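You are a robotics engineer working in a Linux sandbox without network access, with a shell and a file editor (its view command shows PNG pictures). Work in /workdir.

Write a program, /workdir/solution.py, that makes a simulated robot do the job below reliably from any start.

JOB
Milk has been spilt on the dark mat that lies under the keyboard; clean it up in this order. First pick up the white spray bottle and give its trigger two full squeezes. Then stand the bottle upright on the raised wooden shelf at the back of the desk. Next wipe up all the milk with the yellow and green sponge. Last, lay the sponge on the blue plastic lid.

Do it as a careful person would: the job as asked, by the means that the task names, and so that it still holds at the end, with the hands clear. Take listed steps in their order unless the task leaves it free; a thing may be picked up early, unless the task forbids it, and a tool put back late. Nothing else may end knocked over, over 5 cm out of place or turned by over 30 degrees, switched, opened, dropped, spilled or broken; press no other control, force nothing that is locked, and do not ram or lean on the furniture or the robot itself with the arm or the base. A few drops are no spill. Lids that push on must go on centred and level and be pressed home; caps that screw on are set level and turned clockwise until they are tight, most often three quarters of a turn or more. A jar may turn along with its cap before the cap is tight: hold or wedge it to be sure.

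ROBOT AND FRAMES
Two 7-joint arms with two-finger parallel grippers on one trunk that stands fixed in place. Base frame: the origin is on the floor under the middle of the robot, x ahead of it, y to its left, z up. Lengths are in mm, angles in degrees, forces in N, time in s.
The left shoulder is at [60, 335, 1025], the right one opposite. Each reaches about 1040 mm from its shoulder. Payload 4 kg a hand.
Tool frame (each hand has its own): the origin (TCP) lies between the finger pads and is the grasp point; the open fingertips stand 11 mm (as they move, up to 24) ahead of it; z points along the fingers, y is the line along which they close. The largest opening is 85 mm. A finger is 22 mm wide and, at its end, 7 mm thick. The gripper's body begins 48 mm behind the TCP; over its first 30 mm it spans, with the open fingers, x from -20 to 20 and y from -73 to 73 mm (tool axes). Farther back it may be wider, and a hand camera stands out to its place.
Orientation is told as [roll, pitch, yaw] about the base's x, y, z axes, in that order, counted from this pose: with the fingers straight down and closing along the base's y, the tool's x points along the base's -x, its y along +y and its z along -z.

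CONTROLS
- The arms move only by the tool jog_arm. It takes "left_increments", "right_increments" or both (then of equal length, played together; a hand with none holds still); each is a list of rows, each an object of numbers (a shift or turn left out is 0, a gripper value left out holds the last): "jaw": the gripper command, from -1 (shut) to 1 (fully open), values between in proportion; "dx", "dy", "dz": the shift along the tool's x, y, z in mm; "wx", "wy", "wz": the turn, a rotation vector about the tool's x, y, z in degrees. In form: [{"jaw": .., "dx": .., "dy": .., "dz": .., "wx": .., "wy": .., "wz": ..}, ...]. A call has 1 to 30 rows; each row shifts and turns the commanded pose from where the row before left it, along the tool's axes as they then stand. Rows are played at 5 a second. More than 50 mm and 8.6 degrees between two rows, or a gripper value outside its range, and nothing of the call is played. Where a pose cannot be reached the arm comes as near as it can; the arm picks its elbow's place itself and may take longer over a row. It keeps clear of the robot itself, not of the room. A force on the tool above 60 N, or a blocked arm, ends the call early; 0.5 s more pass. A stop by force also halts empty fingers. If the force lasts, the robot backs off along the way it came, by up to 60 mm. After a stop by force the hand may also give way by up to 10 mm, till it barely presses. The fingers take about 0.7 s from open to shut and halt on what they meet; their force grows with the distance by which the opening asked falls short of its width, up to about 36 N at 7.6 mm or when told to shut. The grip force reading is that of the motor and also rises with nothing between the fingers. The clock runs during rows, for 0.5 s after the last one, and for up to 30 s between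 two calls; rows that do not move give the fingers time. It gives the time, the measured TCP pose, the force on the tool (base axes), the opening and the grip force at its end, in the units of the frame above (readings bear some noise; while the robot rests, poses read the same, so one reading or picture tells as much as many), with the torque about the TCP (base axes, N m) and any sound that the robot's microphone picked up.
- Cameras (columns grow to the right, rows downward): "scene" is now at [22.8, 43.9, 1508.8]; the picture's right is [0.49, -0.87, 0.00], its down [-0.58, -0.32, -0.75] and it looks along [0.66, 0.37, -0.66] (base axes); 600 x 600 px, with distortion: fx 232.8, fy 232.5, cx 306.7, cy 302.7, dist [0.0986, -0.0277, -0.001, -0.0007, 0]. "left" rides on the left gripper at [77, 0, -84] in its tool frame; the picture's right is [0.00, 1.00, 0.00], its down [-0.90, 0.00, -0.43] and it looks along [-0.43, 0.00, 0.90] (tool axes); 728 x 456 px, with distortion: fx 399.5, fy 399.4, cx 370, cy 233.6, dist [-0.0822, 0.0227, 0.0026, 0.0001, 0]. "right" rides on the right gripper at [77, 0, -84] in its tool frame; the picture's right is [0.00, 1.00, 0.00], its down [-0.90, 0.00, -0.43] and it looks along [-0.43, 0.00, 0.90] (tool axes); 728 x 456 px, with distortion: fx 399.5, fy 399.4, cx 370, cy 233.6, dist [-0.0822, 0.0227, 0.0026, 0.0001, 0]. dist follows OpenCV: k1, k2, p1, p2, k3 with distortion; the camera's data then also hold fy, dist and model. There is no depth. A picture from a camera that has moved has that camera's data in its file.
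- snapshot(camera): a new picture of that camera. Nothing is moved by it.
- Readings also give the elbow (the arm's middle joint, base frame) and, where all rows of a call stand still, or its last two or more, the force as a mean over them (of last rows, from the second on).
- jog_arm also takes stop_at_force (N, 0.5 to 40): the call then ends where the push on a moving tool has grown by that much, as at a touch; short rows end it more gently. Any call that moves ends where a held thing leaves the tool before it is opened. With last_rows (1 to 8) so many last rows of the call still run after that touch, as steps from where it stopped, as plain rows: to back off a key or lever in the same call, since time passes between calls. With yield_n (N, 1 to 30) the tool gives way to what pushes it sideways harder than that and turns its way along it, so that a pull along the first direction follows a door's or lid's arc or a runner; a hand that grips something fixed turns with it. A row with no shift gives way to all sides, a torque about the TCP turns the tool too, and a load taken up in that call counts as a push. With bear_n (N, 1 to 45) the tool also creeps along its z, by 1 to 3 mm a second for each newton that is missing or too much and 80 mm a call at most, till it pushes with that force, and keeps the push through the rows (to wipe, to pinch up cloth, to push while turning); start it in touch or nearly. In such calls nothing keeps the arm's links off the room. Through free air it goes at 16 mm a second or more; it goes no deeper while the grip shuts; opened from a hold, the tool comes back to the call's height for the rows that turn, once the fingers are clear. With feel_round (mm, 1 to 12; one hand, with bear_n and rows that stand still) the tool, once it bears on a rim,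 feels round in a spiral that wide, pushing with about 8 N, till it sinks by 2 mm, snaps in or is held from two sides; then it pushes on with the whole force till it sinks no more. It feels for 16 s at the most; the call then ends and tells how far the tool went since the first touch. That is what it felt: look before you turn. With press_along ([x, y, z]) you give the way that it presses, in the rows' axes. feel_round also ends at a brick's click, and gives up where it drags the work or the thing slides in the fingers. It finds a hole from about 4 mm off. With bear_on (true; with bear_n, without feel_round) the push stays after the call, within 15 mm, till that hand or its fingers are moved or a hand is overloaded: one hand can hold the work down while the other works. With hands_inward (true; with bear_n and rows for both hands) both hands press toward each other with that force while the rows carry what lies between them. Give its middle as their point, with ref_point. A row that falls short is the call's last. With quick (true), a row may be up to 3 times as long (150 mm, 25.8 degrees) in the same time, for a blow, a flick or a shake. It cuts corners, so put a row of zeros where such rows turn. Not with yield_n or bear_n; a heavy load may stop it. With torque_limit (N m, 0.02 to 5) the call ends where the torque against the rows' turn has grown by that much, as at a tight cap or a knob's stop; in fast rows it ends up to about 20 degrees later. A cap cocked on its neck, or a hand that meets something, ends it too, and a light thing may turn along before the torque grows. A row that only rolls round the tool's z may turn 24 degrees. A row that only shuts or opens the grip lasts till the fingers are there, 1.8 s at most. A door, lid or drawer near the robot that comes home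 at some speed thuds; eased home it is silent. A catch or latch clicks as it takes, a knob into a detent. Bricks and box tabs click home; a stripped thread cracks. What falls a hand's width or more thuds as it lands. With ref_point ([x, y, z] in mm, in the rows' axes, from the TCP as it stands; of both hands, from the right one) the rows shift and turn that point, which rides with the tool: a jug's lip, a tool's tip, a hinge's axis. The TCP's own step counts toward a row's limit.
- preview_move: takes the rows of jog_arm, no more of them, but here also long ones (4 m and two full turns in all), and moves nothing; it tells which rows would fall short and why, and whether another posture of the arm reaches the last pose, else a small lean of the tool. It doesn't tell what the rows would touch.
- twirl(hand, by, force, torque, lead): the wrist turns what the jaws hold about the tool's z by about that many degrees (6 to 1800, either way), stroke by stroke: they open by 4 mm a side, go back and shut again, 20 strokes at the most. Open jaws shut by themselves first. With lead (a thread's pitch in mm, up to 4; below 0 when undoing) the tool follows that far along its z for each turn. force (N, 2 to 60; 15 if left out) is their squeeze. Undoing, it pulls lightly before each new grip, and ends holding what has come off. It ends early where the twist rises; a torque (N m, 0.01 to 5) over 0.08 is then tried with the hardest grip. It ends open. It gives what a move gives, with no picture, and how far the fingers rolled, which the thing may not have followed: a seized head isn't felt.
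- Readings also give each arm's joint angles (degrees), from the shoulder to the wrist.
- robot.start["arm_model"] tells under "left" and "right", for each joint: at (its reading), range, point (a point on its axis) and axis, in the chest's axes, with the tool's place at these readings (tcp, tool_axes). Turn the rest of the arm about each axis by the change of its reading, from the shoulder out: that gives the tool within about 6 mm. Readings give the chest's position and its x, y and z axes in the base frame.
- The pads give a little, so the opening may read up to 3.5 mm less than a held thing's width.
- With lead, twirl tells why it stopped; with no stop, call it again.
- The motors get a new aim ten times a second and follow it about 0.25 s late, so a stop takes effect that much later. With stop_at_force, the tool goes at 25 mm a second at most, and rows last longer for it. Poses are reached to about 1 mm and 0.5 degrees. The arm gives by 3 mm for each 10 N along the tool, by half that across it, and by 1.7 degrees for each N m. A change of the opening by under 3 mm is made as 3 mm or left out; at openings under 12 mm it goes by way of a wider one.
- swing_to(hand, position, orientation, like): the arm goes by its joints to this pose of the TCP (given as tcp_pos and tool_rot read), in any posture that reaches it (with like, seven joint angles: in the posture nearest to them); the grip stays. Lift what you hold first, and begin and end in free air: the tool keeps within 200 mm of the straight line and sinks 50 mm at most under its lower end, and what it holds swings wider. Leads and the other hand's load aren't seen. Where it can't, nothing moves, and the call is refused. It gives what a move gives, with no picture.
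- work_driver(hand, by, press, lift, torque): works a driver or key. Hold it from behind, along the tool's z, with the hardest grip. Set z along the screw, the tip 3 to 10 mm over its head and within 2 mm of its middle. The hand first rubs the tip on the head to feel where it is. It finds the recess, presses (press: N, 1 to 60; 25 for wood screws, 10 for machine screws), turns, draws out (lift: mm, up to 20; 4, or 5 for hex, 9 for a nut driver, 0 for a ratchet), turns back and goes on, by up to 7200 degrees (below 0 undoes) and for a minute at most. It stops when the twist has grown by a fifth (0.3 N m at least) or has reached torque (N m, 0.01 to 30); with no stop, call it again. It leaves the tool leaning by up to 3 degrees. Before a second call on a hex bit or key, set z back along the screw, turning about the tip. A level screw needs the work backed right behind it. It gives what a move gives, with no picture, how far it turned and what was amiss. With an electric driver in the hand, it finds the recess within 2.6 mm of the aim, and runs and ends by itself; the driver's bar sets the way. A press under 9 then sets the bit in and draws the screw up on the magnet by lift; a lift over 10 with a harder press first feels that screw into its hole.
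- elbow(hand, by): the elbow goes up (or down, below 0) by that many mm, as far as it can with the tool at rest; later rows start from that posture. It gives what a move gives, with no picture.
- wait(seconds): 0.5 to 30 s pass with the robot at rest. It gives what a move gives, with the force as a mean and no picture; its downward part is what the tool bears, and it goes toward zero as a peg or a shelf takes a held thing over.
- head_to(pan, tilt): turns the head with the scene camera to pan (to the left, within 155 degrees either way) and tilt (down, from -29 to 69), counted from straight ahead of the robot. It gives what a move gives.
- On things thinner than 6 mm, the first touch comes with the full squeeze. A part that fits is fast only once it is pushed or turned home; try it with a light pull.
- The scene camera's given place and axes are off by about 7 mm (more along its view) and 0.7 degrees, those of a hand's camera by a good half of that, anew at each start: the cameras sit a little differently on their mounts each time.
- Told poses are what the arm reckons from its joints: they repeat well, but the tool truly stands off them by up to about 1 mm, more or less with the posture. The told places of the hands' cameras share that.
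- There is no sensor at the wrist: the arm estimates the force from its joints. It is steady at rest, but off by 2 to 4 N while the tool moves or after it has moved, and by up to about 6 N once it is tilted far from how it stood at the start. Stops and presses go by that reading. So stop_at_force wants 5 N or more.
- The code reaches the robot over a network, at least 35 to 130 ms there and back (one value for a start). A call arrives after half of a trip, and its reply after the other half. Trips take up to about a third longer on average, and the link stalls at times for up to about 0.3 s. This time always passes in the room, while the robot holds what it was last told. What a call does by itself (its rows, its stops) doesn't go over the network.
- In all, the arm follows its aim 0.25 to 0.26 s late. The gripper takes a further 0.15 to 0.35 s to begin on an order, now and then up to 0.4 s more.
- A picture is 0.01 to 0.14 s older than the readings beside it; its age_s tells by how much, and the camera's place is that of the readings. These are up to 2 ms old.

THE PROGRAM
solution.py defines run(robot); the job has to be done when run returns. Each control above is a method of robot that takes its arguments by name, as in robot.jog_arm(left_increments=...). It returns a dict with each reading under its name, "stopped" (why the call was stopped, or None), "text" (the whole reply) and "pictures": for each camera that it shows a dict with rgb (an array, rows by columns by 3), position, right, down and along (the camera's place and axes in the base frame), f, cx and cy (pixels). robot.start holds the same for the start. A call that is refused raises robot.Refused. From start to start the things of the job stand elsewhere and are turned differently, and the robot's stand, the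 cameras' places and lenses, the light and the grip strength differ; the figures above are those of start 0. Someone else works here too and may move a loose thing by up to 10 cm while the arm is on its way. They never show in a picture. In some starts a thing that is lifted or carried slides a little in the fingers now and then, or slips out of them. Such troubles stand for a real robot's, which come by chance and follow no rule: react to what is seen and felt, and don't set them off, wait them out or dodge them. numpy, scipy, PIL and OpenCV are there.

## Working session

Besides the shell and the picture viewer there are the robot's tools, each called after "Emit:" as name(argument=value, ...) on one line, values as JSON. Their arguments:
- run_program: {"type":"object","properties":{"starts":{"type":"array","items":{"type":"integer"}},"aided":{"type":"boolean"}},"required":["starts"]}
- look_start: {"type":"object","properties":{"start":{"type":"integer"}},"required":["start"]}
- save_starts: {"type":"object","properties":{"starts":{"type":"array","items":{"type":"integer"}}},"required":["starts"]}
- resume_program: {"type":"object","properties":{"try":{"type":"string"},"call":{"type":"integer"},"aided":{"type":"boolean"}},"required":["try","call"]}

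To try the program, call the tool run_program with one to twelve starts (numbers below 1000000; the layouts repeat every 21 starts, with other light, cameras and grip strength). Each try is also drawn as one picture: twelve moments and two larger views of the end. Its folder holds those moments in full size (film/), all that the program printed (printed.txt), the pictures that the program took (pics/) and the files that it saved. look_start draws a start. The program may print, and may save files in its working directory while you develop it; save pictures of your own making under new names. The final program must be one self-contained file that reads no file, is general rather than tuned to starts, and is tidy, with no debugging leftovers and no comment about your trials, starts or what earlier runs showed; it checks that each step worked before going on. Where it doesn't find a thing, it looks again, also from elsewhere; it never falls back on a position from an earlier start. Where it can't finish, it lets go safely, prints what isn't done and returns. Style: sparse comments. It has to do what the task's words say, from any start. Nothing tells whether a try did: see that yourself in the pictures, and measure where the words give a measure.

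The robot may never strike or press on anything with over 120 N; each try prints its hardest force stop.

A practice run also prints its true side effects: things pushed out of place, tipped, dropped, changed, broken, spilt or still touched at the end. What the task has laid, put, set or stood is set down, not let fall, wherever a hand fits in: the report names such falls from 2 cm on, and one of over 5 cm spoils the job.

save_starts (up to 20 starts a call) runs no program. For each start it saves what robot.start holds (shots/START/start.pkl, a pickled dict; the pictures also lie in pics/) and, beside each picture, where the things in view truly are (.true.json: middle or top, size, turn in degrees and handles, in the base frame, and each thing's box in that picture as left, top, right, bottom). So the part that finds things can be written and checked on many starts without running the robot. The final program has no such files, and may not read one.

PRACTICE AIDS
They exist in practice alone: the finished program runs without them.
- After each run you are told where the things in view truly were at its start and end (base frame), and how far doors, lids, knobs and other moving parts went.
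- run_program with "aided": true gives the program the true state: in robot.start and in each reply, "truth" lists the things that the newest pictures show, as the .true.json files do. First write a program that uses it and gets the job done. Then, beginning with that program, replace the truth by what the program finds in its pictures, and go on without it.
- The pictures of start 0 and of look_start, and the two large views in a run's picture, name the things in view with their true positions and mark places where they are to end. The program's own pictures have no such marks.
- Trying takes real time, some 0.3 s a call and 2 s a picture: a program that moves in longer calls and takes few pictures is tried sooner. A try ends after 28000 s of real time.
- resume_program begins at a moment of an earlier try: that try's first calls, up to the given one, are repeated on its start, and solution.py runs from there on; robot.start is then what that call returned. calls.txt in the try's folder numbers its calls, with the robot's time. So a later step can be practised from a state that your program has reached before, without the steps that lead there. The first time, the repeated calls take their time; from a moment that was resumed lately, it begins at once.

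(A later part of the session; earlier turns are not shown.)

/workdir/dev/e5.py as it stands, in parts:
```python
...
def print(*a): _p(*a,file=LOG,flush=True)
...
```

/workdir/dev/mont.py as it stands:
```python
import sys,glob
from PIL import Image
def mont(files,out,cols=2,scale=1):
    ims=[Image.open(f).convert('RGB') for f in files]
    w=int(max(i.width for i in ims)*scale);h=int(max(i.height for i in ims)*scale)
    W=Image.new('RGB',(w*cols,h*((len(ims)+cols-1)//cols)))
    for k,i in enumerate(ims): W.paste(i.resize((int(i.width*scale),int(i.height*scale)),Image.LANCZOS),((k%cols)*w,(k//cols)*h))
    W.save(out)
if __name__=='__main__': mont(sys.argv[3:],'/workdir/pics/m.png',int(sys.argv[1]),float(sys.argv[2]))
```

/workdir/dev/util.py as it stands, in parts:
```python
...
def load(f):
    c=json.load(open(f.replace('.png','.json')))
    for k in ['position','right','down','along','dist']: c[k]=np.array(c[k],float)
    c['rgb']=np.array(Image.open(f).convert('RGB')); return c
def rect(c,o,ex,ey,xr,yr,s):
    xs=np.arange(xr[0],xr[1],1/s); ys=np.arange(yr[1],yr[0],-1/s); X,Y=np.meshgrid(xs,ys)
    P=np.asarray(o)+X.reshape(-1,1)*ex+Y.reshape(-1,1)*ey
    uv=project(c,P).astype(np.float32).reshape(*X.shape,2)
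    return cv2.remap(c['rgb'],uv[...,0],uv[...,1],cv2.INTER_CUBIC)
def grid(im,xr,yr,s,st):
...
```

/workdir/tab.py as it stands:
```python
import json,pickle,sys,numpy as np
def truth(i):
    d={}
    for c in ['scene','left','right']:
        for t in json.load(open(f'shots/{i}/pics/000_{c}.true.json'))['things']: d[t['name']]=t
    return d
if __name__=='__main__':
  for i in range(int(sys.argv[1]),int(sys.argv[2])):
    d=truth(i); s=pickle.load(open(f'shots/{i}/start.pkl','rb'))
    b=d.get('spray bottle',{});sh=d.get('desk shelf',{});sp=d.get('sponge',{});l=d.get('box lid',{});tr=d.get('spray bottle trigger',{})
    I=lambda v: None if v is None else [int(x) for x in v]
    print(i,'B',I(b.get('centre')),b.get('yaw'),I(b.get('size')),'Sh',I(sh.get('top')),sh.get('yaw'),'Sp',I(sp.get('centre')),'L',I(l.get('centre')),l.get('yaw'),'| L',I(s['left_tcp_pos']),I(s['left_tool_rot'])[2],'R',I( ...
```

Emit:
run_program(starts=[60,17,85,106,127,148,29,50,71,92,81,102], aided=true)

```text
start 60: the program ran to its end; ended at 84 s after 40 calls; force stops 0; side effects: sponge was laid on the spill, not wiped over it; picture: runs/007_start60/film.png
truly, at the start (base frame, mm): spray bottle middle [752.0, 343.0, 840.0], turned -27.0 degrees; spray bottle trigger middle [719.0, 360.0, 930.0], turned to -0.0 degrees (shut 0.0, open 20.0); desk shelf top [884.0, 686.0, 915.0], turned -45.0 degrees; sponge middle [588.0, 178.0, 721.0]; box lid middle [509.0, 481.0, 717.0], turned 45.0 degrees
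truly, at the end (base frame, mm): spray bottle middle [755.0, 343.0, 840.0], turned -27.0 degrees; sponge middle [588.0, 178.0, 721.0]; box lid middle [509.0, 481.0, 717.0], turned 45.0 degrees
truly, parts that move: spray bottle trigger turns from 0 (shut) to 20 (open) degrees: -0 at the start, -0 to -0 on the way, -0 at the end; loudspeaker volume knob turns from 0 (shut) to 270 (open) degrees: 0 at the start, 0 to 0 on the way, 0 at the end; control key slides from 0 (shut) to 4 (open) mm: -0 at the start, -0 to -0 on the way, -0 at the end; function key slides from 0 (shut) to 4 (open) mm: -0 at the start, -0 to -0 on the way, -0 at the end; shift key slides from 0 (shut) to 4 (open) mm: -0 at the start, -0 to -0 on the way, -0 at the end; alt key slides from 0 (shut) to 4 (open) mm: -0 at the start, -0 to -0 on the way, -0 at the end; caps lock key slides from 0 (shut) to 4 (open) mm: -0 at the start, -0 to -0 on the way, -0 at the end; letter z key slides from 0 (shut) to 4 (open) mm: -0 at the start, -0 to -0 on the way, -0 at the end

start 17: the program ran to its end; ended at 123 s after 59 calls; force stops 0; side effects: sponge was laid on the spill, not wiped over it; picture: runs/007_start17/film.png
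truly, at the start (base frame, mm): spray bottle middle [767.0, 392.0, 840.0], turned 62.0 degrees; spray bottle trigger middle [750.0, 360.0, 930.0], turned to -0.0 degrees (shut 0.0, open 20.0); sponge middle [552.0, 148.0, 721.0]; box lid middle [474.0, 446.0, 717.0], turned 45.0 degrees
truly, at the end (base frame, mm): spray bottle middle [768.0, 396.0, 840.0], turned 62.0 degrees; spray bottle trigger middle [751.0, 363.0, 930.0], turned to -0.0 degrees (shut 0.0, open 20.0); sponge middle [555.0, 149.0, 721.0]; box lid middle [474.0, 446.0, 717.0], turned 45.0 degrees
truly, parts that move: spray bottle trigger turns from 0 (shut) to 20 (open) degrees: -0 at the start, -0 to -0 on the way, -0 at the end; loudspeaker volume knob turns from 0 (shut) to 270 (open) degrees: 0 at the start, 0 to 0 on the way, 0 at the end; control key slides from 0 (shut) to 4 (open) mm: -0 at the start, -0 to -0 on the way, -0 at the end; function key slides from 0 (shut) to 4 (open) mm: -0 at the start, -0 to -0 on the way, -0 at the end; shift key slides from 0 (shut) to 4 (open) mm: -0 at the start, -0 to -0 on the way, -0 at the end; alt key slides from 0 (shut) to 4 (open) mm: -0 at the start, -0 to -0 on the way, -0 at the end; caps lock key slides from 0 (shut) to 4 (open) mm: -0 at the start, -0 to -0 on the way, -0 at the end; letter z key slides from 0 (shut) to 4 (open) mm: -0 at the start, -0 to -0 on the way, -0 at the end

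start 85: the program ran to its end; ended at 100 s after 59 calls; force stops 0; side effects: sponge was laid on the spill, not wiped over it; picture: runs/007_start85/film.png
truly, at the start (base frame, mm): spray bottle middle [761.0, 370.0, 840.0], turned 156.0 degrees; spray bottle trigger middle [794.0, 355.0, 930.0], turned to -0.0 degrees (shut 0.0, open 20.0); desk shelf top [884.0, 686.0, 915.0], turned -45.0 degrees; sponge middle [623.0, 179.0, 721.0]; box lid middle [509.0, 481.0, 717.0], turned 45.0 degrees
truly, at the end (base frame, mm): spray bottle middle [761.0, 370.0, 840.0], turned 156.0 degrees; spray bottle trigger middle [795.0, 356.0, 930.0], turned to -0.0 degrees (shut 0.0, open 20.0); sponge middle [623.0, 179.0, 721.0]; box lid middle [509.0, 481.0, 717.0], turned 45.0 degrees
truly, parts that move: spray bottle trigger turns from 0 (shut) to 20 (open) degrees: -0 at the start, -0 to -0 on the way, -0 at the end; loudspeaker volume knob turns from 0 (shut) to 270 (open) degrees: 0 at the start, 0 to 0 on the way, 0 at the end; control key slides from 0 (shut) to 4 (open) mm: -0 at the start, -0 to -0 on the way, -0 at the end; function key slides from 0 (shut) to 4 (open) mm: -0 at the start, -0 to -0 on the way, -0 at the end; shift key slides from 0 (shut) to 4 (open) mm: -0 at the start, -0 to -0 on the way, -0 at the end; alt key slides from 0 (shut) to 4 (open) mm: -0 at the start, -0 to -0 on the way, -0 at the end; letter z key slides from 0 (shut) to 4 (open) mm: -0 at the start, -0 to -0 on the way, -0 at the end; caps lock key slides from 0 (shut) to 4 (open) mm: -0 at the start, -0 to -0 on the way, -0 at the end

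start 106: the program ran to its end; ended at 102 s after 59 calls; force stops 0; side effects: sponge was laid on the spill, not wiped over it; picture: runs/007_start106/film.png
truly, at the start (base frame, mm): spray bottle middle [761.0, 371.0, 840.0], turned 156.0 degrees; spray bottle trigger middle [794.0, 356.0, 930.0], turned to -0.0 degrees (shut 0.0, open 20.0); desk shelf top [884.0, 686.0, 915.0], turned -45.0 degrees; sponge middle [623.0, 179.0, 721.0]; box lid middle [509.0, 481.0, 717.0], turned 45.0 degrees
truly, at the end (base frame, mm): spray bottle middle [777.0, 366.0, 840.0], turned 157.0 degrees; spray bottle trigger middle [810.0, 351.0, 930.0], turned to -0.0 degrees (shut 0.0, open 20.0); sponge middle [623.0, 179.0, 721.0]; box lid middle [509.0, 481.0, 717.0], turned 45.0 degrees
truly, parts that move: spray bottle trigger turns from 0 (shut) to 20 (open) degrees: -0 at the start, -0 to -0 on the way, -0 at the end; loudspeaker volume knob turns from 0 (shut) to 270 (open) degrees: 0 at the start, 0 to 0 on the way, 0 at the end; control key slides from 0 (shut) to 4 (open) mm: -0 at the start, -0 to -0 on the way, -0 at the end; function key slides from 0 (shut) to 4 (open) mm: -0 at the start, -0 to -0 on the way, -0 at the end; shift key slides from 0 (shut) to 4 (open) mm: -0 at the start, -0 to -0 on the way, -0 at the end; alt key slides from 0 (shut) to 4 (open) mm: -0 at the start, -0 to -0 on the way, -0 at the end; letter z key slides from 0 (shut) to 4 (open) mm: -0 at the start, -0 to -0 on the way, -0 at the end; caps lock key slides from 0 (shut) to 4 (open) mm: -0 at the start, -0 to -0 on the way, -0 at the end

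start 127: the program ran to its end; ended at 107 s after 59 calls; force stops 0; side effects: sponge was laid on the spill, not wiped over it; picture: runs/007_start127/film.png
truly, at the start (base frame, mm): spray bottle middle [761.0, 371.0, 840.0], turned 156.0 degrees; spray bottle trigger middle [794.0, 356.0, 930.0], turned to -0.0 degrees (shut 0.0, open 20.0); desk shelf top [884.0, 686.0, 915.0], turned -45.0 degrees; sponge middle [623.0, 179.0, 721.0]; box lid middle [509.0, 481.0, 717.0], turned 45.0 degrees
truly, at the end (base frame, mm): spray bottle middle [777.0, 367.0, 840.0], turned 156.0 degrees; spray bottle trigger middle [810.0, 352.0, 930.0], turned to -0.0 degrees (shut 0.0, open 20.0); sponge middle [623.0, 179.0, 721.0]; box lid middle [509.0, 481.0, 717.0], turned 45.0 degrees
truly, parts that move: spray bottle trigger turns from 0 (shut) to 20 (open) degrees: -0 at the start, -0 to -0 on the way, -0 at the end; loudspeaker volume knob turns from 0 (shut) to 270 (open) degrees: 0 at the start, 0 to 0 on the way, 0 at the end; control key slides from 0 (shut) to 4 (open) mm: -0 at the start, -0 to -0 on the way, -0 at the end; function key slides from 0 (shut) to 4 (open) mm: -0 at the start, -0 to -0 on the way, -0 at the end; shift key slides from 0 (shut) to 4 (open) mm: -0 at the start, -0 to -0 on the way, -0 at the end; alt key slides from 0 (shut) to 4 (open) mm: -0 at the start, -0 to -0 on the way, -0 at the end; letter z key slides from 0 (shut) to 4 (open) mm: -0 at the start, -0 to -0 on the way, -0 at the end; caps lock key slides from 0 (shut) to 4 (open) mm: -0 at the start, -0 to -0 on the way, -0 at the end

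start 148: the program ran to its end; ended at 102 s after 59 calls; force stops 0; side effects: sponge was laid on the spill, not wiped over it; picture: runs/007_start148/film.png
truly, at the start (base frame, mm): spray bottle middle [761.0, 370.0, 840.0], turned 156.0 degrees; spray bottle trigger middle [794.0, 355.0, 930.0], turned to -0.0 degrees (shut 0.0, open 20.0); desk shelf top [884.0, 686.0, 915.0], turned -45.0 degrees; sponge middle [623.0, 179.0, 721.0]; box lid middle [509.0, 481.0, 717.0], turned 45.0 degrees
truly, at the end (base frame, mm): spray bottle middle [769.0, 368.0, 840.0], turned 156.0 degrees; spray bottle trigger middle [803.0, 353.0, 930.0], turned to -0.0 degrees (shut 0.0, open 20.0); sponge middle [623.0, 179.0, 721.0]; box lid middle [509.0, 481.0, 717.0], turned 45.0 degrees
truly, parts that move: spray bottle trigger turns from 0 (shut) to 20 (open) degrees: -0 at the start, -0 to -0 on the way, -0 at the end; loudspeaker volume knob turns from 0 (shut) to 270 (open) degrees: 0 at the start, 0 to 0 on the way, 0 at the end; control key slides from 0 (shut) to 4 (open) mm: -0 at the start, -0 to -0 on the way, -0 at the end; function key slides from 0 (shut) to 4 (open) mm: -0 at the start, -0 to -0 on the way, -0 at the end; shift key slides from 0 (shut) to 4 (open) mm: -0 at the start, -0 to -0 on the way, -0 at the end; alt key slides from 0 (shut) to 4 (open) mm: -0 at the start, -0 to -0 on the way, -0 at the end; letter z key slides from 0 (shut) to 4 (open) mm: -0 at the start, -0 to -0 on the way, -0 at the end; caps lock key slides from 0 (shut) to 4 (open) mm: -0 at the start, -0 to -0 on the way, -0 at the end

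start 29: the program ran to its end; ended at 125 s after 58 calls; force stops 0; side effects: sponge was laid on the spill, not wiped over it; picture: runs/007_start29/film.png
truly, at the start (base frame, mm): spray bottle middle [694.0, 268.0, 840.0], turned -48.0 degrees; spray bottle trigger middle [669.0, 295.0, 930.0], turned to -0.0 degrees (shut 0.0, open 20.0); sponge middle [627.0, 80.0, 721.0]; box lid middle [509.0, 410.0, 717.0], turned 45.0 degrees
truly, at the end (base frame, mm): spray bottle middle [694.0, 266.0, 840.0], turned -47.0 degrees; spray bottle trigger middle [669.0, 293.0, 930.0], turned to -0.0 degrees (shut 0.0, open 20.0); desk shelf top [884.0, 615.0, 915.0], turned -45.0 degrees; sponge middle [627.0, 80.0, 721.0]; box lid middle [509.0, 410.0, 717.0], turned 45.0 degrees
truly, parts that move: spray bottle trigger turns from 0 (shut) to 20 (open) degrees: -0 at the start, -0 to -0 on the way, -0 at the end; loudspeaker volume knob turns from 0 (shut) to 270 (open) degrees: 0 at the start, 0 to 0 on the way, 0 at the end; control key slides from 0 (shut) to 4 (open) mm: -0 at the start, -0 to -0 on the way, -0 at the end; function key slides from 0 (shut) to 4 (open) mm: -0 at the start, -0 to -0 on the way, -0 at the end; shift key slides from 0 (shut) to 4 (open) mm: -0 at the start, -0 to -0 on the way, -0 at the end; alt key slides from 0 (shut) to 4 (open) mm: -0 at the start, -0 to -0 on the way, -0 at the end; caps lock key slides from 0 (shut) to 4 (open) mm: -0 at the start, -0 to -0 on the way, -0 at the end; letter z key slides from 0 (shut) to 4 (open) mm: -0 at the start, -0 to -0 on the way, -0 at the end

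start 50: the program ran to its end; ended at 106 s after 58 calls; force stops 0; side effects: sponge was laid on the spill, not wiped over it; picture: runs/007_start50/film.png
truly, at the start (base frame, mm): spray bottle middle [694.0, 268.0, 840.0], turned -48.0 degrees; spray bottle trigger middle [669.0, 295.0, 930.0], turned to -0.0 degrees (shut 0.0, open 20.0); desk shelf top [884.0, 615.0, 915.0], turned -45.0 degrees; sponge middle [627.0, 80.0, 721.0]; box lid middle [509.0, 410.0, 717.0], turned 45.0 degrees
truly, at the end (base frame, mm): spray bottle middle [695.0, 270.0, 840.0], turned -48.0 degrees; spray bottle trigger middle [671.0, 298.0, 930.0], turned to -0.0 degrees (shut 0.0, open 20.0); desk shelf top [884.0, 615.0, 915.0], turned -45.0 degrees; sponge middle [628.0, 81.0, 721.0]; box lid middle [509.0, 410.0, 717.0], turned 45.0 degrees
truly, parts that move: spray bottle trigger turns from 0 (shut) to 20 (open) degrees: -0 at the start, -0 to -0 on the way, -0 at the end; loudspeaker volume knob turns from 0 (shut) to 270 (open) degrees: 0 at the start, 0 to 0 on the way, 0 at the end; control key slides from 0 (shut) to 4 (open) mm: -0 at the start, -0 to -0 on the way, -0 at the end; function key slides from 0 (shut) to 4 (open) mm: -0 at the start, -0 to -0 on the way, -0 at the end; shift key slides from 0 (shut) to 4 (open) mm: -0 at the start, -0 to -0 on the way, -0 at the end; alt key slides from 0 (shut) to 4 (open) mm: -0 at the start, -0 to -0 on the way, -0 at the end; caps lock key slides from 0 (shut) to 4 (open) mm: -0 at the start, -0 to -0 on the way, -0 at the end; letter z key slides from 0 (shut) to 4 (open) mm: -0 at the start, -0 to -0 on the way, -0 at the end

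start 71: the program ran to its end; ended at 109 s after 58 calls; force stops 0; side effects: sponge was laid on the spill, not wiped over it; picture: runs/007_start71/film.png
truly, at the start (base frame, mm): spray bottle middle [694.0, 268.0, 840.0], turned -48.0 degrees; spray bottle trigger middle [669.0, 295.0, 930.0], turned to -0.0 degrees (shut 0.0, open 20.0); sponge middle [627.0, 80.0, 721.0]; box lid middle [509.0, 410.0, 717.0], turned 45.0 degrees
truly, at the end (base frame, mm): spray bottle middle [695.0, 267.0, 840.0], turned -48.0 degrees; spray bottle trigger middle [671.0, 294.0, 930.0], turned to -0.0 degrees (shut 0.0, open 20.0); desk shelf top [884.0, 616.0, 915.0], turned -45.0 degrees; sponge middle [627.0, 82.0, 721.0]; box lid middle [509.0, 410.0, 717.0], turned 45.0 degrees
truly, parts that move: spray bottle trigger turns from 0 (shut) to 20 (open) degrees: -0 at the start, -0 to -0 on the way, -0 at the end; loudspeaker volume knob turns from 0 (shut) to 270 (open) degrees: 0 at the start, 0 to 0 on the way, 0 at the end; control key slides from 0 (shut) to 4 (open) mm: -0 at the start, -0 to -0 on the way, -0 at the end; function key slides from 0 (shut) to 4 (open) mm: -0 at the start, -0 to -0 on the way, -0 at the end; shift key slides from 0 (shut) to 4 (open) mm: -0 at the start, -0 to -0 on the way, -0 at the end; alt key slides from 0 (shut) to 4 (open) mm: -0 at the start, -0 to -0 on the way, -0 at the end; caps lock key slides from 0 (shut) to 4 (open) mm: -0 at the start, -0 to -0 on the way, -0 at the end; letter z key slides from 0 (shut) to 4 (open) mm: -0 at the start, -0 to -0 on the way, -0 at the end

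start 92: the program ran to its end; ended at 120 s after 59 calls; force stops 1, the hardest at 78 N; side effects: sponge was laid on the spill, not wiped over it; picture: runs/007_start92/film.png
truly, at the start (base frame, mm): spray bottle middle [694.0, 268.0, 840.0], turned -48.0 degrees; spray bottle trigger middle [669.0, 295.0, 930.0], turned to -0.0 degrees (shut 0.0, open 20.0); desk shelf top [884.0, 616.0, 915.0], turned -45.0 degrees; sponge middle [627.0, 80.0, 721.0]; box lid middle [509.0, 410.0, 717.0], turned 45.0 degrees
truly, at the end (base frame, mm): spray bottle middle [692.0, 265.0, 840.0], turned -49.0 degrees; spray bottle trigger middle [668.0, 293.0, 930.0], turned to -0.0 degrees (shut 0.0, open 20.0); desk shelf top [884.0, 616.0, 915.0], turned -45.0 degrees; sponge middle [628.0, 80.0, 721.0]; box lid middle [509.0, 410.0, 717.0], turned 45.0 degrees
truly, parts that move: spray bottle trigger turns from 0 (shut) to 20 (open) degrees: -0 at the start, -0 to -0 on the way, -0 at the end; loudspeaker volume knob turns from 0 (shut) to 270 (open) degrees: 0 at the start, 0 to 0 on the way, 0 at the end; control key slides from 0 (shut) to 4 (open) mm: -0 at the start, -0 to -0 on the way, -0 at the end; function key slides from 0 (shut) to 4 (open) mm: -0 at the start, -0 to -0 on the way, -0 at the end; shift key slides from 0 (shut) to 4 (open) mm: -0 at the start, -0 to -0 on the way, -0 at the end; alt key slides from 0 (shut) to 4 (open) mm: -0 at the start, -0 to -0 on the way, -0 at the end; caps lock key slides from 0 (shut) to 4 (open) mm: -0 at the start, -0 to -0 on the way, -0 at the end; letter z key slides from 0 (shut) to 4 (open) mm: -0 at the start, -0 to -0 on the way, -0 at the end

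start 81: the program ran to its end; ended at 90 s after 40 calls; force stops 0; side effects: sponge was laid on the spill, not wiped over it; picture: runs/007_start81/film.png
truly, at the start (base frame, mm): spray bottle middle [751.0, 344.0, 840.0], turned -27.0 degrees; spray bottle trigger middle [719.0, 361.0, 930.0], turned to -0.0 degrees (shut 0.0, open 20.0); sponge middle [588.0, 178.0, 721.0]; box lid middle [509.0, 481.0, 717.0], turned 45.0 degrees
truly, at the end (base frame, mm): spray bottle middle [752.0, 345.0, 840.0], turned -27.0 degrees; sponge middle [587.0, 179.0, 721.0]; box lid middle [509.0, 481.0, 717.0], turned 45.0 degrees
truly, parts that move: spray bottle trigger turns from 0 (shut) to 20 (open) degrees: -0 at the start, -0 to -0 on the way, -0 at the end; loudspeaker volume knob turns from 0 (shut) to 270 (open) degrees: 0 at the start, 0 to 0 on the way, 0 at the end; control key slides from 0 (shut) to 4 (open) mm: -0 at the start, -0 to -0 on the way, -0 at the end; function key slides from 0 (shut) to 4 (open) mm: -0 at the start, -0 to -0 on the way, -0 at the end; shift key slides from 0 (shut) to 4 (open) mm: -0 at the start, -0 to -0 on the way, -0 at the end; alt key slides from 0 (shut) to 4 (open) mm: -0 at the start, -0 to -0 on the way, -0 at the end; caps lock key slides from 0 (shut) to 4 (open) mm: -0 at the start, -0 to -0 on the way, -0 at the end; letter z key slides from 0 (shut) to 4 (open) mm: -0 at the start, -0 to -0 on the way, -0 at the end

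start 102: the program ran to its end; ended at 81 s after 40 calls; force stops 0; side effects: sponge was laid on the spill, not wiped over it; picture: runs/007_start102/film.png
truly, at the start (base frame, mm): spray bottle middle [751.0, 344.0, 840.0], turned -27.0 degrees; spray bottle trigger middle [719.0, 361.0, 930.0], turned to -0.0 degrees (shut 0.0, open 20.0); sponge middle [588.0, 178.0, 721.0]; box lid middle [509.0, 481.0, 717.0], turned 45.0 degrees
truly, at the end (base frame, mm): spray bottle middle [757.0, 341.0, 840.0], turned -27.0 degrees; sponge middle [590.0, 177.0, 721.0]; box lid middle [509.0, 481.0, 717.0], turned 45.0 degrees
truly, parts that move: spray bottle trigger turns from 0 (shut) to 20 (open) degrees: -0 at the start, -0 to -0 on the way, -0 at the end; loudspeaker volume knob turns from 0 (shut) to 270 (open) degrees: 0 at the start, 0 to 0 on the way, 0 at the end; control key slides from 0 (shut) to 4 (open) mm: -0 at the start, -0 to -0 on the way, -0 at the end; function key slides from 0 (shut) to 4 (open) mm: -0 at the start, -0 to -0 on the way, -0 at the end; shift key slides from 0 (shut) to 4 (open) mm: -0 at the start, -0 to -0 on the way, -0 at the end; alt key slides from 0 (shut) to 4 (open) mm: -0 at the start, -0 to -0 on the way, -0 at the end; caps lock key slides from 0 (shut) to 4 (open) mm: -0 at the start, -0 to -0 on the way, -0 at the end; letter z key slides from 0 (shut) to 4 (open) mm: -0 at the start, -0 to -0 on the way, -0 at the end
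```

```bash
cd /workdir; grep -h MOVED runs/007_*/log.txt | sort | uniq -c; python3 - <<'E'
import glob,re
for f in sorted(glob.glob('runs/007_*/log.txt')):
    out=[]
    for l in open(f):
        m=re.match(r'\s+REL (spray bottle|sponge) \[(.*?)\] (\S+) (\S+) w (\S+) (\S+) z (\d+)',l)
        if m: v=m[2].split(); out.append(f"{int(float(v[2]))}/{m[4] if m[1]!='sponge' else 's'}"+(f"(w{m[5]},{m[6]})" if not out or abs(float(m[6])-lf)>5 else '')); lf=float(m[6])
        if 'STOP' in l: out.append('STOP:'+l[5:70])
    print(f[9:-8],' '.join(out))
E
python3 dev/mont.py 2 0.9 $(ls runs/007_start85/pics/*right.png | tail -2) $(ls runs/007_start85/pics/*left.png | tail -2)
```

```text
     12 MOVED2? [0. 0. 0.]
     12 MOVED3? [0. 0. 0.]
     12 MOVED? [0. 0. 0.] 0.0
     12 SMOVED2? [0. 0. 0.]
     12 SMOVED? [0. 0. 0.]
start102 -118/0(w23.9,39.7) -118/0 -118/0 -118/0 -118/0 -124/1 -124/1 -124/1 -124/1 -123/1 -19/s(w39.5,8.8) -23/s -24/s -24/s -24/s -24/s
start106 -119/0(w24.1,21.5) -120/1 -120/2 -121/3 -120/3 -121/4 -120/4 -120/4 -121/3 -120/4 -56/0 -57/0 -57/1 -56/1 -56/1 -57/1 -56/1 -56/0 -57/0 -179/s(w38.1,0.0) -176/s -172/s -164/s -165/s -165/s
start127 -118/0(w24.0,23.8) -118/1 -118/2 -119/2 -118/3 -119/4 -119/4 -119/4 -119/4 -118/4 -57/0 -56/0 -56/1 -57/1 -56/0 -57/1 -57/1 -57/1 -57/0 -178/s(w38.0,0.1) -176/s -172/s -165/s -165/s -164/s
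start148 -120/0(w24.0,25.7) -120/0 -120/1 -120/0 -120/1 -120/2 -121/2 -120/2 -120/2 -121/2 -56/0 -56/0 -56/1 -56/1 -56/0 -56/1 -56/1 -56/0 -56/0 -176/s(w38.1,0.1) -174/s -171/s -163/s -164/s -163/s
start17 -119/0(w24.2,22.5) -119/0 -120/0 -120/0 -119/0 -120/1 -119/0 -120/1 -120/1 -119/1 -55/0 -55/1 -55/1 -59/1 -60/1 -60/1 -59/0 -60/0 -60/0 -18/s(w40.6,8.8) -20/s -22/s -21/s -21/s -21/s
start29 -119/0(w23.9,31.0) -119/0 -119/0 -119/0 -119/1 -119/0 -119/0 -119/1 -119/1 -119/0 -55/0 -74/0 -75/1 -74/0 -75/0 -74/0 -74/1 -74/0 -74/1 -18/s(w39.3,9.4) -23/s -23/s -24/s -23/s -23/s
start50 -120/0(w24.0,38.4) -120/1 -120/0 -120/0 -120/1 -120/0 -120/0 -120/0 -120/0 -120/0 -56/0 -56/0 -55/1 -56/0 -55/1 -56/1 -55/1 -56/1 -56/0 -17/s(w39.6,9.3) -21/s -21/s -22/s -21/s -22/s
start60 -118/0(w23.9,25.0) -119/0 -119/0 -119/0 -119/0 -119/1 -118/1 -119/1 -119/1 -119/1 -18/s(w40.9,8.1) -22/s -23/s -23/s -23/s -22/s
start71 -119/0(w23.9,29.7) -119/1 -120/1 -118/0 -119/0 -119/1 -119/1 -119/1 -119/1 -120/0 -56/0 -56/0 -56/0 -56/1 -56/0 -56/0 -56/0 -56/0 -56/0 -18/s(w40.7,8.2) -22/s -22/s -22/s -23/s -23/s
start81 -119/0(w24.0,39.7) -119/0 -119/0 -119/0 -119/0 -119/0 -119/0 -119/1 -119/1 -119/0 -18/s(w40.0,7.9) -23/s -23/s -23/s -23/s -23/s
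start85 -119/0(w24.0,45.2) -119/0 -119/0 -119/0 -119/1 -119/1 -119/0 -119/0 -119/0 -119/0 -57/0 -57/0 -56/0 -57/0 -57/0 -56/0 -57/1 -56/0 -57/1 -177/s(w38.4,0.0) -176/s -172/s -164/s -164/s -164/s
start92 -119/0(w24.2,42.0) -120/1 STOP:stopped in row 3 (left hand): the held thing left the tool; the c -183/1(w0.0,32.0) -179/0 -179/0 -269/0 -178/0 -179/0 -158/1 STOP:stopped in row 2 (left hand): the force on the tool passed its li -156/1 -56/0(w30.4,41.8) -57/0 -56/0 -56/1 -57/0 -56/0 -56/0 -57/0 -56/0 -18/s(w39.8,9.4) -22/s -22/s -22/s -23/s -23/s
```

View /workdir/pics/m.png

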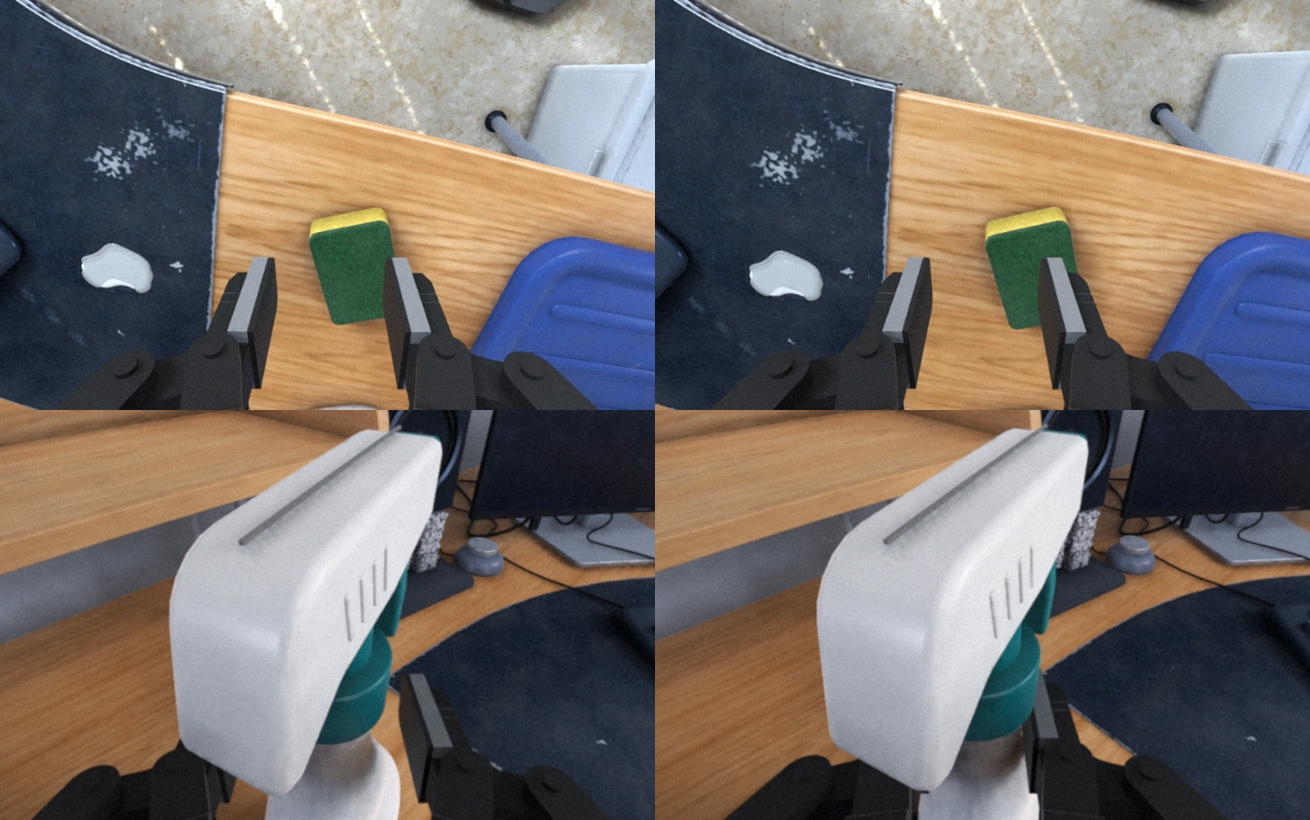

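```bash
cd /workdir; grep -A7 "jaw 0" runs/007_start29/log.txt | tail -8 | cut -c1-110;  grep -A5 "jaw 0" runs/007_start92/log.txt | head -6 | cut -c1-170; grep refused runs/007_start85/log.txt | cut -c1-300; grep -A14 "jaw 38" runs/007_start50/log.txt | cut -c1-100; python3 dev/mont.py 2 0.9 $(ls runs/007_start50/pics/*right.png | tail -2) $(ls runs/007_start17/pics/*right.png | tail -2)
```

```text
left jaw 0 30.9 30.7 F [-3.2, 0.2, 1.7]
   REL spray bottle [  2.   5. -55.] -48.0 0 w 30.9 30.7 z 895 t 57.2 
left move [693. 263. 911.] err [0.3 0.1 3.4] ang 0.3 F [-1.8, 3.9, 0.5] q [44.1, 55.1, 17.8, 98.1, -91.2, -57.
   REL spray bottle [  1.   5. -74.] -47.0 0 w 32.3 30.9 z 914 t 59.3 
left move [693. 263. 956.] err [-0.1  0.7 -2.3] ang 0.5 F [-3.6, 2.5, -5.9] q [43.9, 50.1, 17.6, 98.2, -93.0, 
   REL spray bottle [  0.   4. -75.] -47.0 1 w 32.3 30.3 z 954 t 60.5 
left move [ 693.  263. 1126.] err [ 0.1 -0.6  0.2] ang 0.3 F [-4.8, 1.5, -5.3] q [44.1, 33.0, 17.4, 91.5, -100
   REL spray bottle [  1.   4. -74.] -48.0 0 w 32.3 30.6 z 1126 t 63.6 
left jaw 0 24.2 42.0 F [-2.6, 1.3, 0.3]
   REL spray bottle [  -2.    2. -119.] -48.0 0 w 24.2 42.0 z 959 t 22.3 
left move [696. 266. 974.] err [-0.5 -0.1 -4.4] ang 0.4 F [-2.3, 2.2, -9.0] q [-29.7, 39.8, -34.6, 85.2, -17.2, 36.9, 66.0] t 23.1
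   REL spray bottle [  -2.    2. -120.] -48.0 1 w 24.2 41.8 z 970 t 23.1 
STOP stopped in row 3 (left hand): the held thing left the tool; the commanded pose is now the measured one
left move [ 696.  266. 1019.] err [-0.   0.6  4.3] ang 0.3 F [-1.3, 1.1, -2.1] q [-29.7, 36.2, -34.4, 80.5, -17.1, 44.0, 63.2] t 24.2
refused it found no way there; nothing moved
right jaw 38 39.6 9.3 F [-0.2, 0.4, 3.4]
   REL sponge [ -0.  -0. -17.] None None w 39.6 9.3 z 738 t 86.5 
right move [627.  80. 795.] err [ 0.2 -1.  -3.6] ang 0.2 F [0.2, 1.6, -0.9] q [51.8, 85.6, 101.5, 35
   REL sponge [ -0.   0. -21.] None None w 39.2 7.4 z 791 t 87.4 
right move [845.  27. 835.] err [-168.2   38.5  -34.1] ang 35.6 F [-0.1, 1.6, -0.5] q [34.8, 82.5, 1
right move [781. -36. 750.] err [-94.9  90.5  45.3] ang 31.5 F [0.6, 1.1, 0.5] q [33.7, 83.0, 102.1,
   REL sponge [  1.   1. -21.] None None w 39.2 6.8 z 795 t 90.0 
right move [781. -36. 725.] err [-83.9  76.8  60.5] ang 27.2 F [-0.5, 0.3, -0.5] q [32.3, 83.7, 102.
   REL sponge [  1.   0. -22.] None None w 39.2 7.5 z 786 t 91.6 
right move [866.  49. 786.] err [-1.671e+02 -8.200e+00 -1.000e-01] ang 26.8 F [-0.6, 0.8, -0.4] q [3
   REL sponge [  1.   0. -21.] None None w 39.2 7.2 z 785 t 92.5 
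right move [866.  49. 826.] err [-166.    -8.4  -39. ] ang 26.3 F [-0.9, 0.9, -1.0] q [31.9, 83.6, 1
right move [845.  27. 835.] err [-141.8   11.6  -48.3] ang 25.8 F [-1.1, 0.9, -0.3] q [31.9, 83.7, 1
   REL sponge [  1.   1. -22.] None None w 39.2 7.3 z 787 t 94.5 
right move [627.  80. 795.] err [-0.9 -0.7 -0.4] ang 0.3 F [0.4, 0.4, -0.8] q [52.2, 85.9, 103.7, 36
```

View /workdir/pics/m.png

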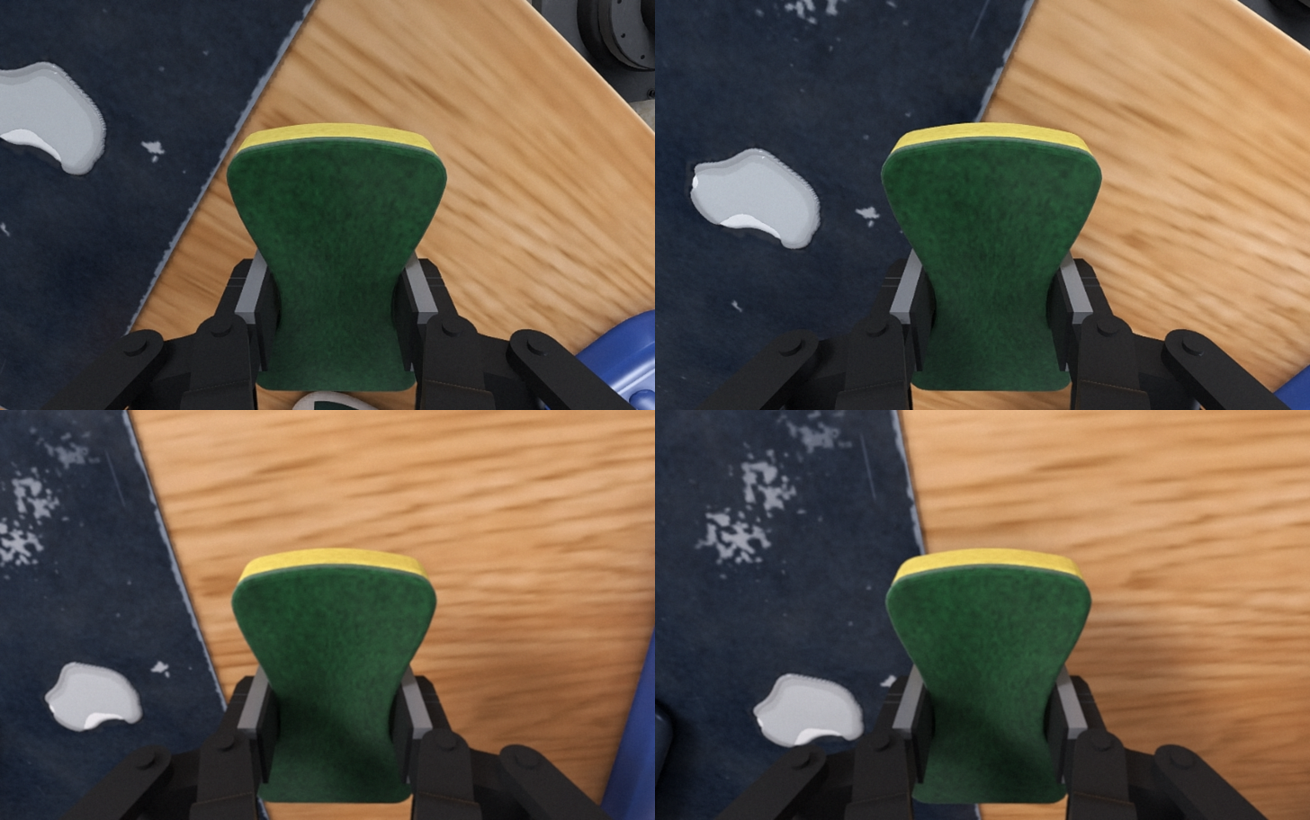

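```bash
cd /workdir; cat > dev/t2.py <<'E'
from util import *
sys.path.insert(0,'/workdir'); import os; os.chdir('/workdir')
from tab import truth
def dframe(i):
    l=truth(i)['box lid']; a=np.radians(l['yaw']); U=np.array([np.cos(a),np.sin(a),0]); return np.array(l['centre'])*[1,1,0],U,np.cross(Z,U)
if __name__=='__main__':
    T=[]
    for i in range(21):
        L,U,V=dframe(i); c=load(f'shots/{i}/pics/000_right.png')
        if U[1]<0: c=load(f'shots/{i}/pics/000_scene.png')
        im=rect(c,L+706*Z,-V,U,(390,690),(-200,100),0.8); im=grid(im,(390,690),(-200,100),0.8,50); cv2.putText(im,str(i),(200,230),0,.6,(255,255,0),2); T.append(im)
        b=np.array(truth(i)['spray bottle']['centre'])-L; s=truth(i)['sponge']; k=np.array(s['corners']); e1,e2=k[1]-k[0],k[2]-k[1]; e=e1 if np.linalg.norm(e1)>np.linalg.norm(e2) else e2; sc=np.array(s['centre'])-L
        print(i,'B',round(b@U),round(b@V),'S',round(sc@U),round(sc@V),round(np.degrees(np.arctan2(e@V,e@U))%180),end=' | ')
    Image.fromarray(np.vstack([np.hstack(T[k*7:k*7+7]) for k in range(3)])).save('pics/m.png')
E
cd dev; python3 t2.py
```

```text
0 B 150 -272 S -213 -356 67 | 1 B 100 -256 S -133 -294 25 | 2 B -31 -291 S -208 -297 90 | 3 B 205 -262 S -132 -286 9 | 4 B -85 -233 S 66 -325 114 | 5 B 111 -285 S -144 -217 53 | 6 B 186 -288 S -189 -227 85 | 7 B -37 -285 S -181 -280 11 | 8 B 30 -231 S -150 -317 46 | 9 B 45 -240 S -139 -211 35 | 10 B 158 -310 S 13 -366 170 | 11 B 10 -250 S -156 -245 123 | 12 B -161 -220 S 8 -218 123 | 13 B 156 -303 S -1 -194 3 | 14 B 88 -227 S -148 -276 145 | 15 B -98 -240 S 34 -277 132 | 16 B -30 -303 S -189 -244 160 | 17 B 169 -245 S -156 -266 169 | 18 B 74 -269 S -158 -270 154 | 19 B -165 -244 S 66 -327 73 | 20 B 86 -284 S -207 -268 179 | 
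```

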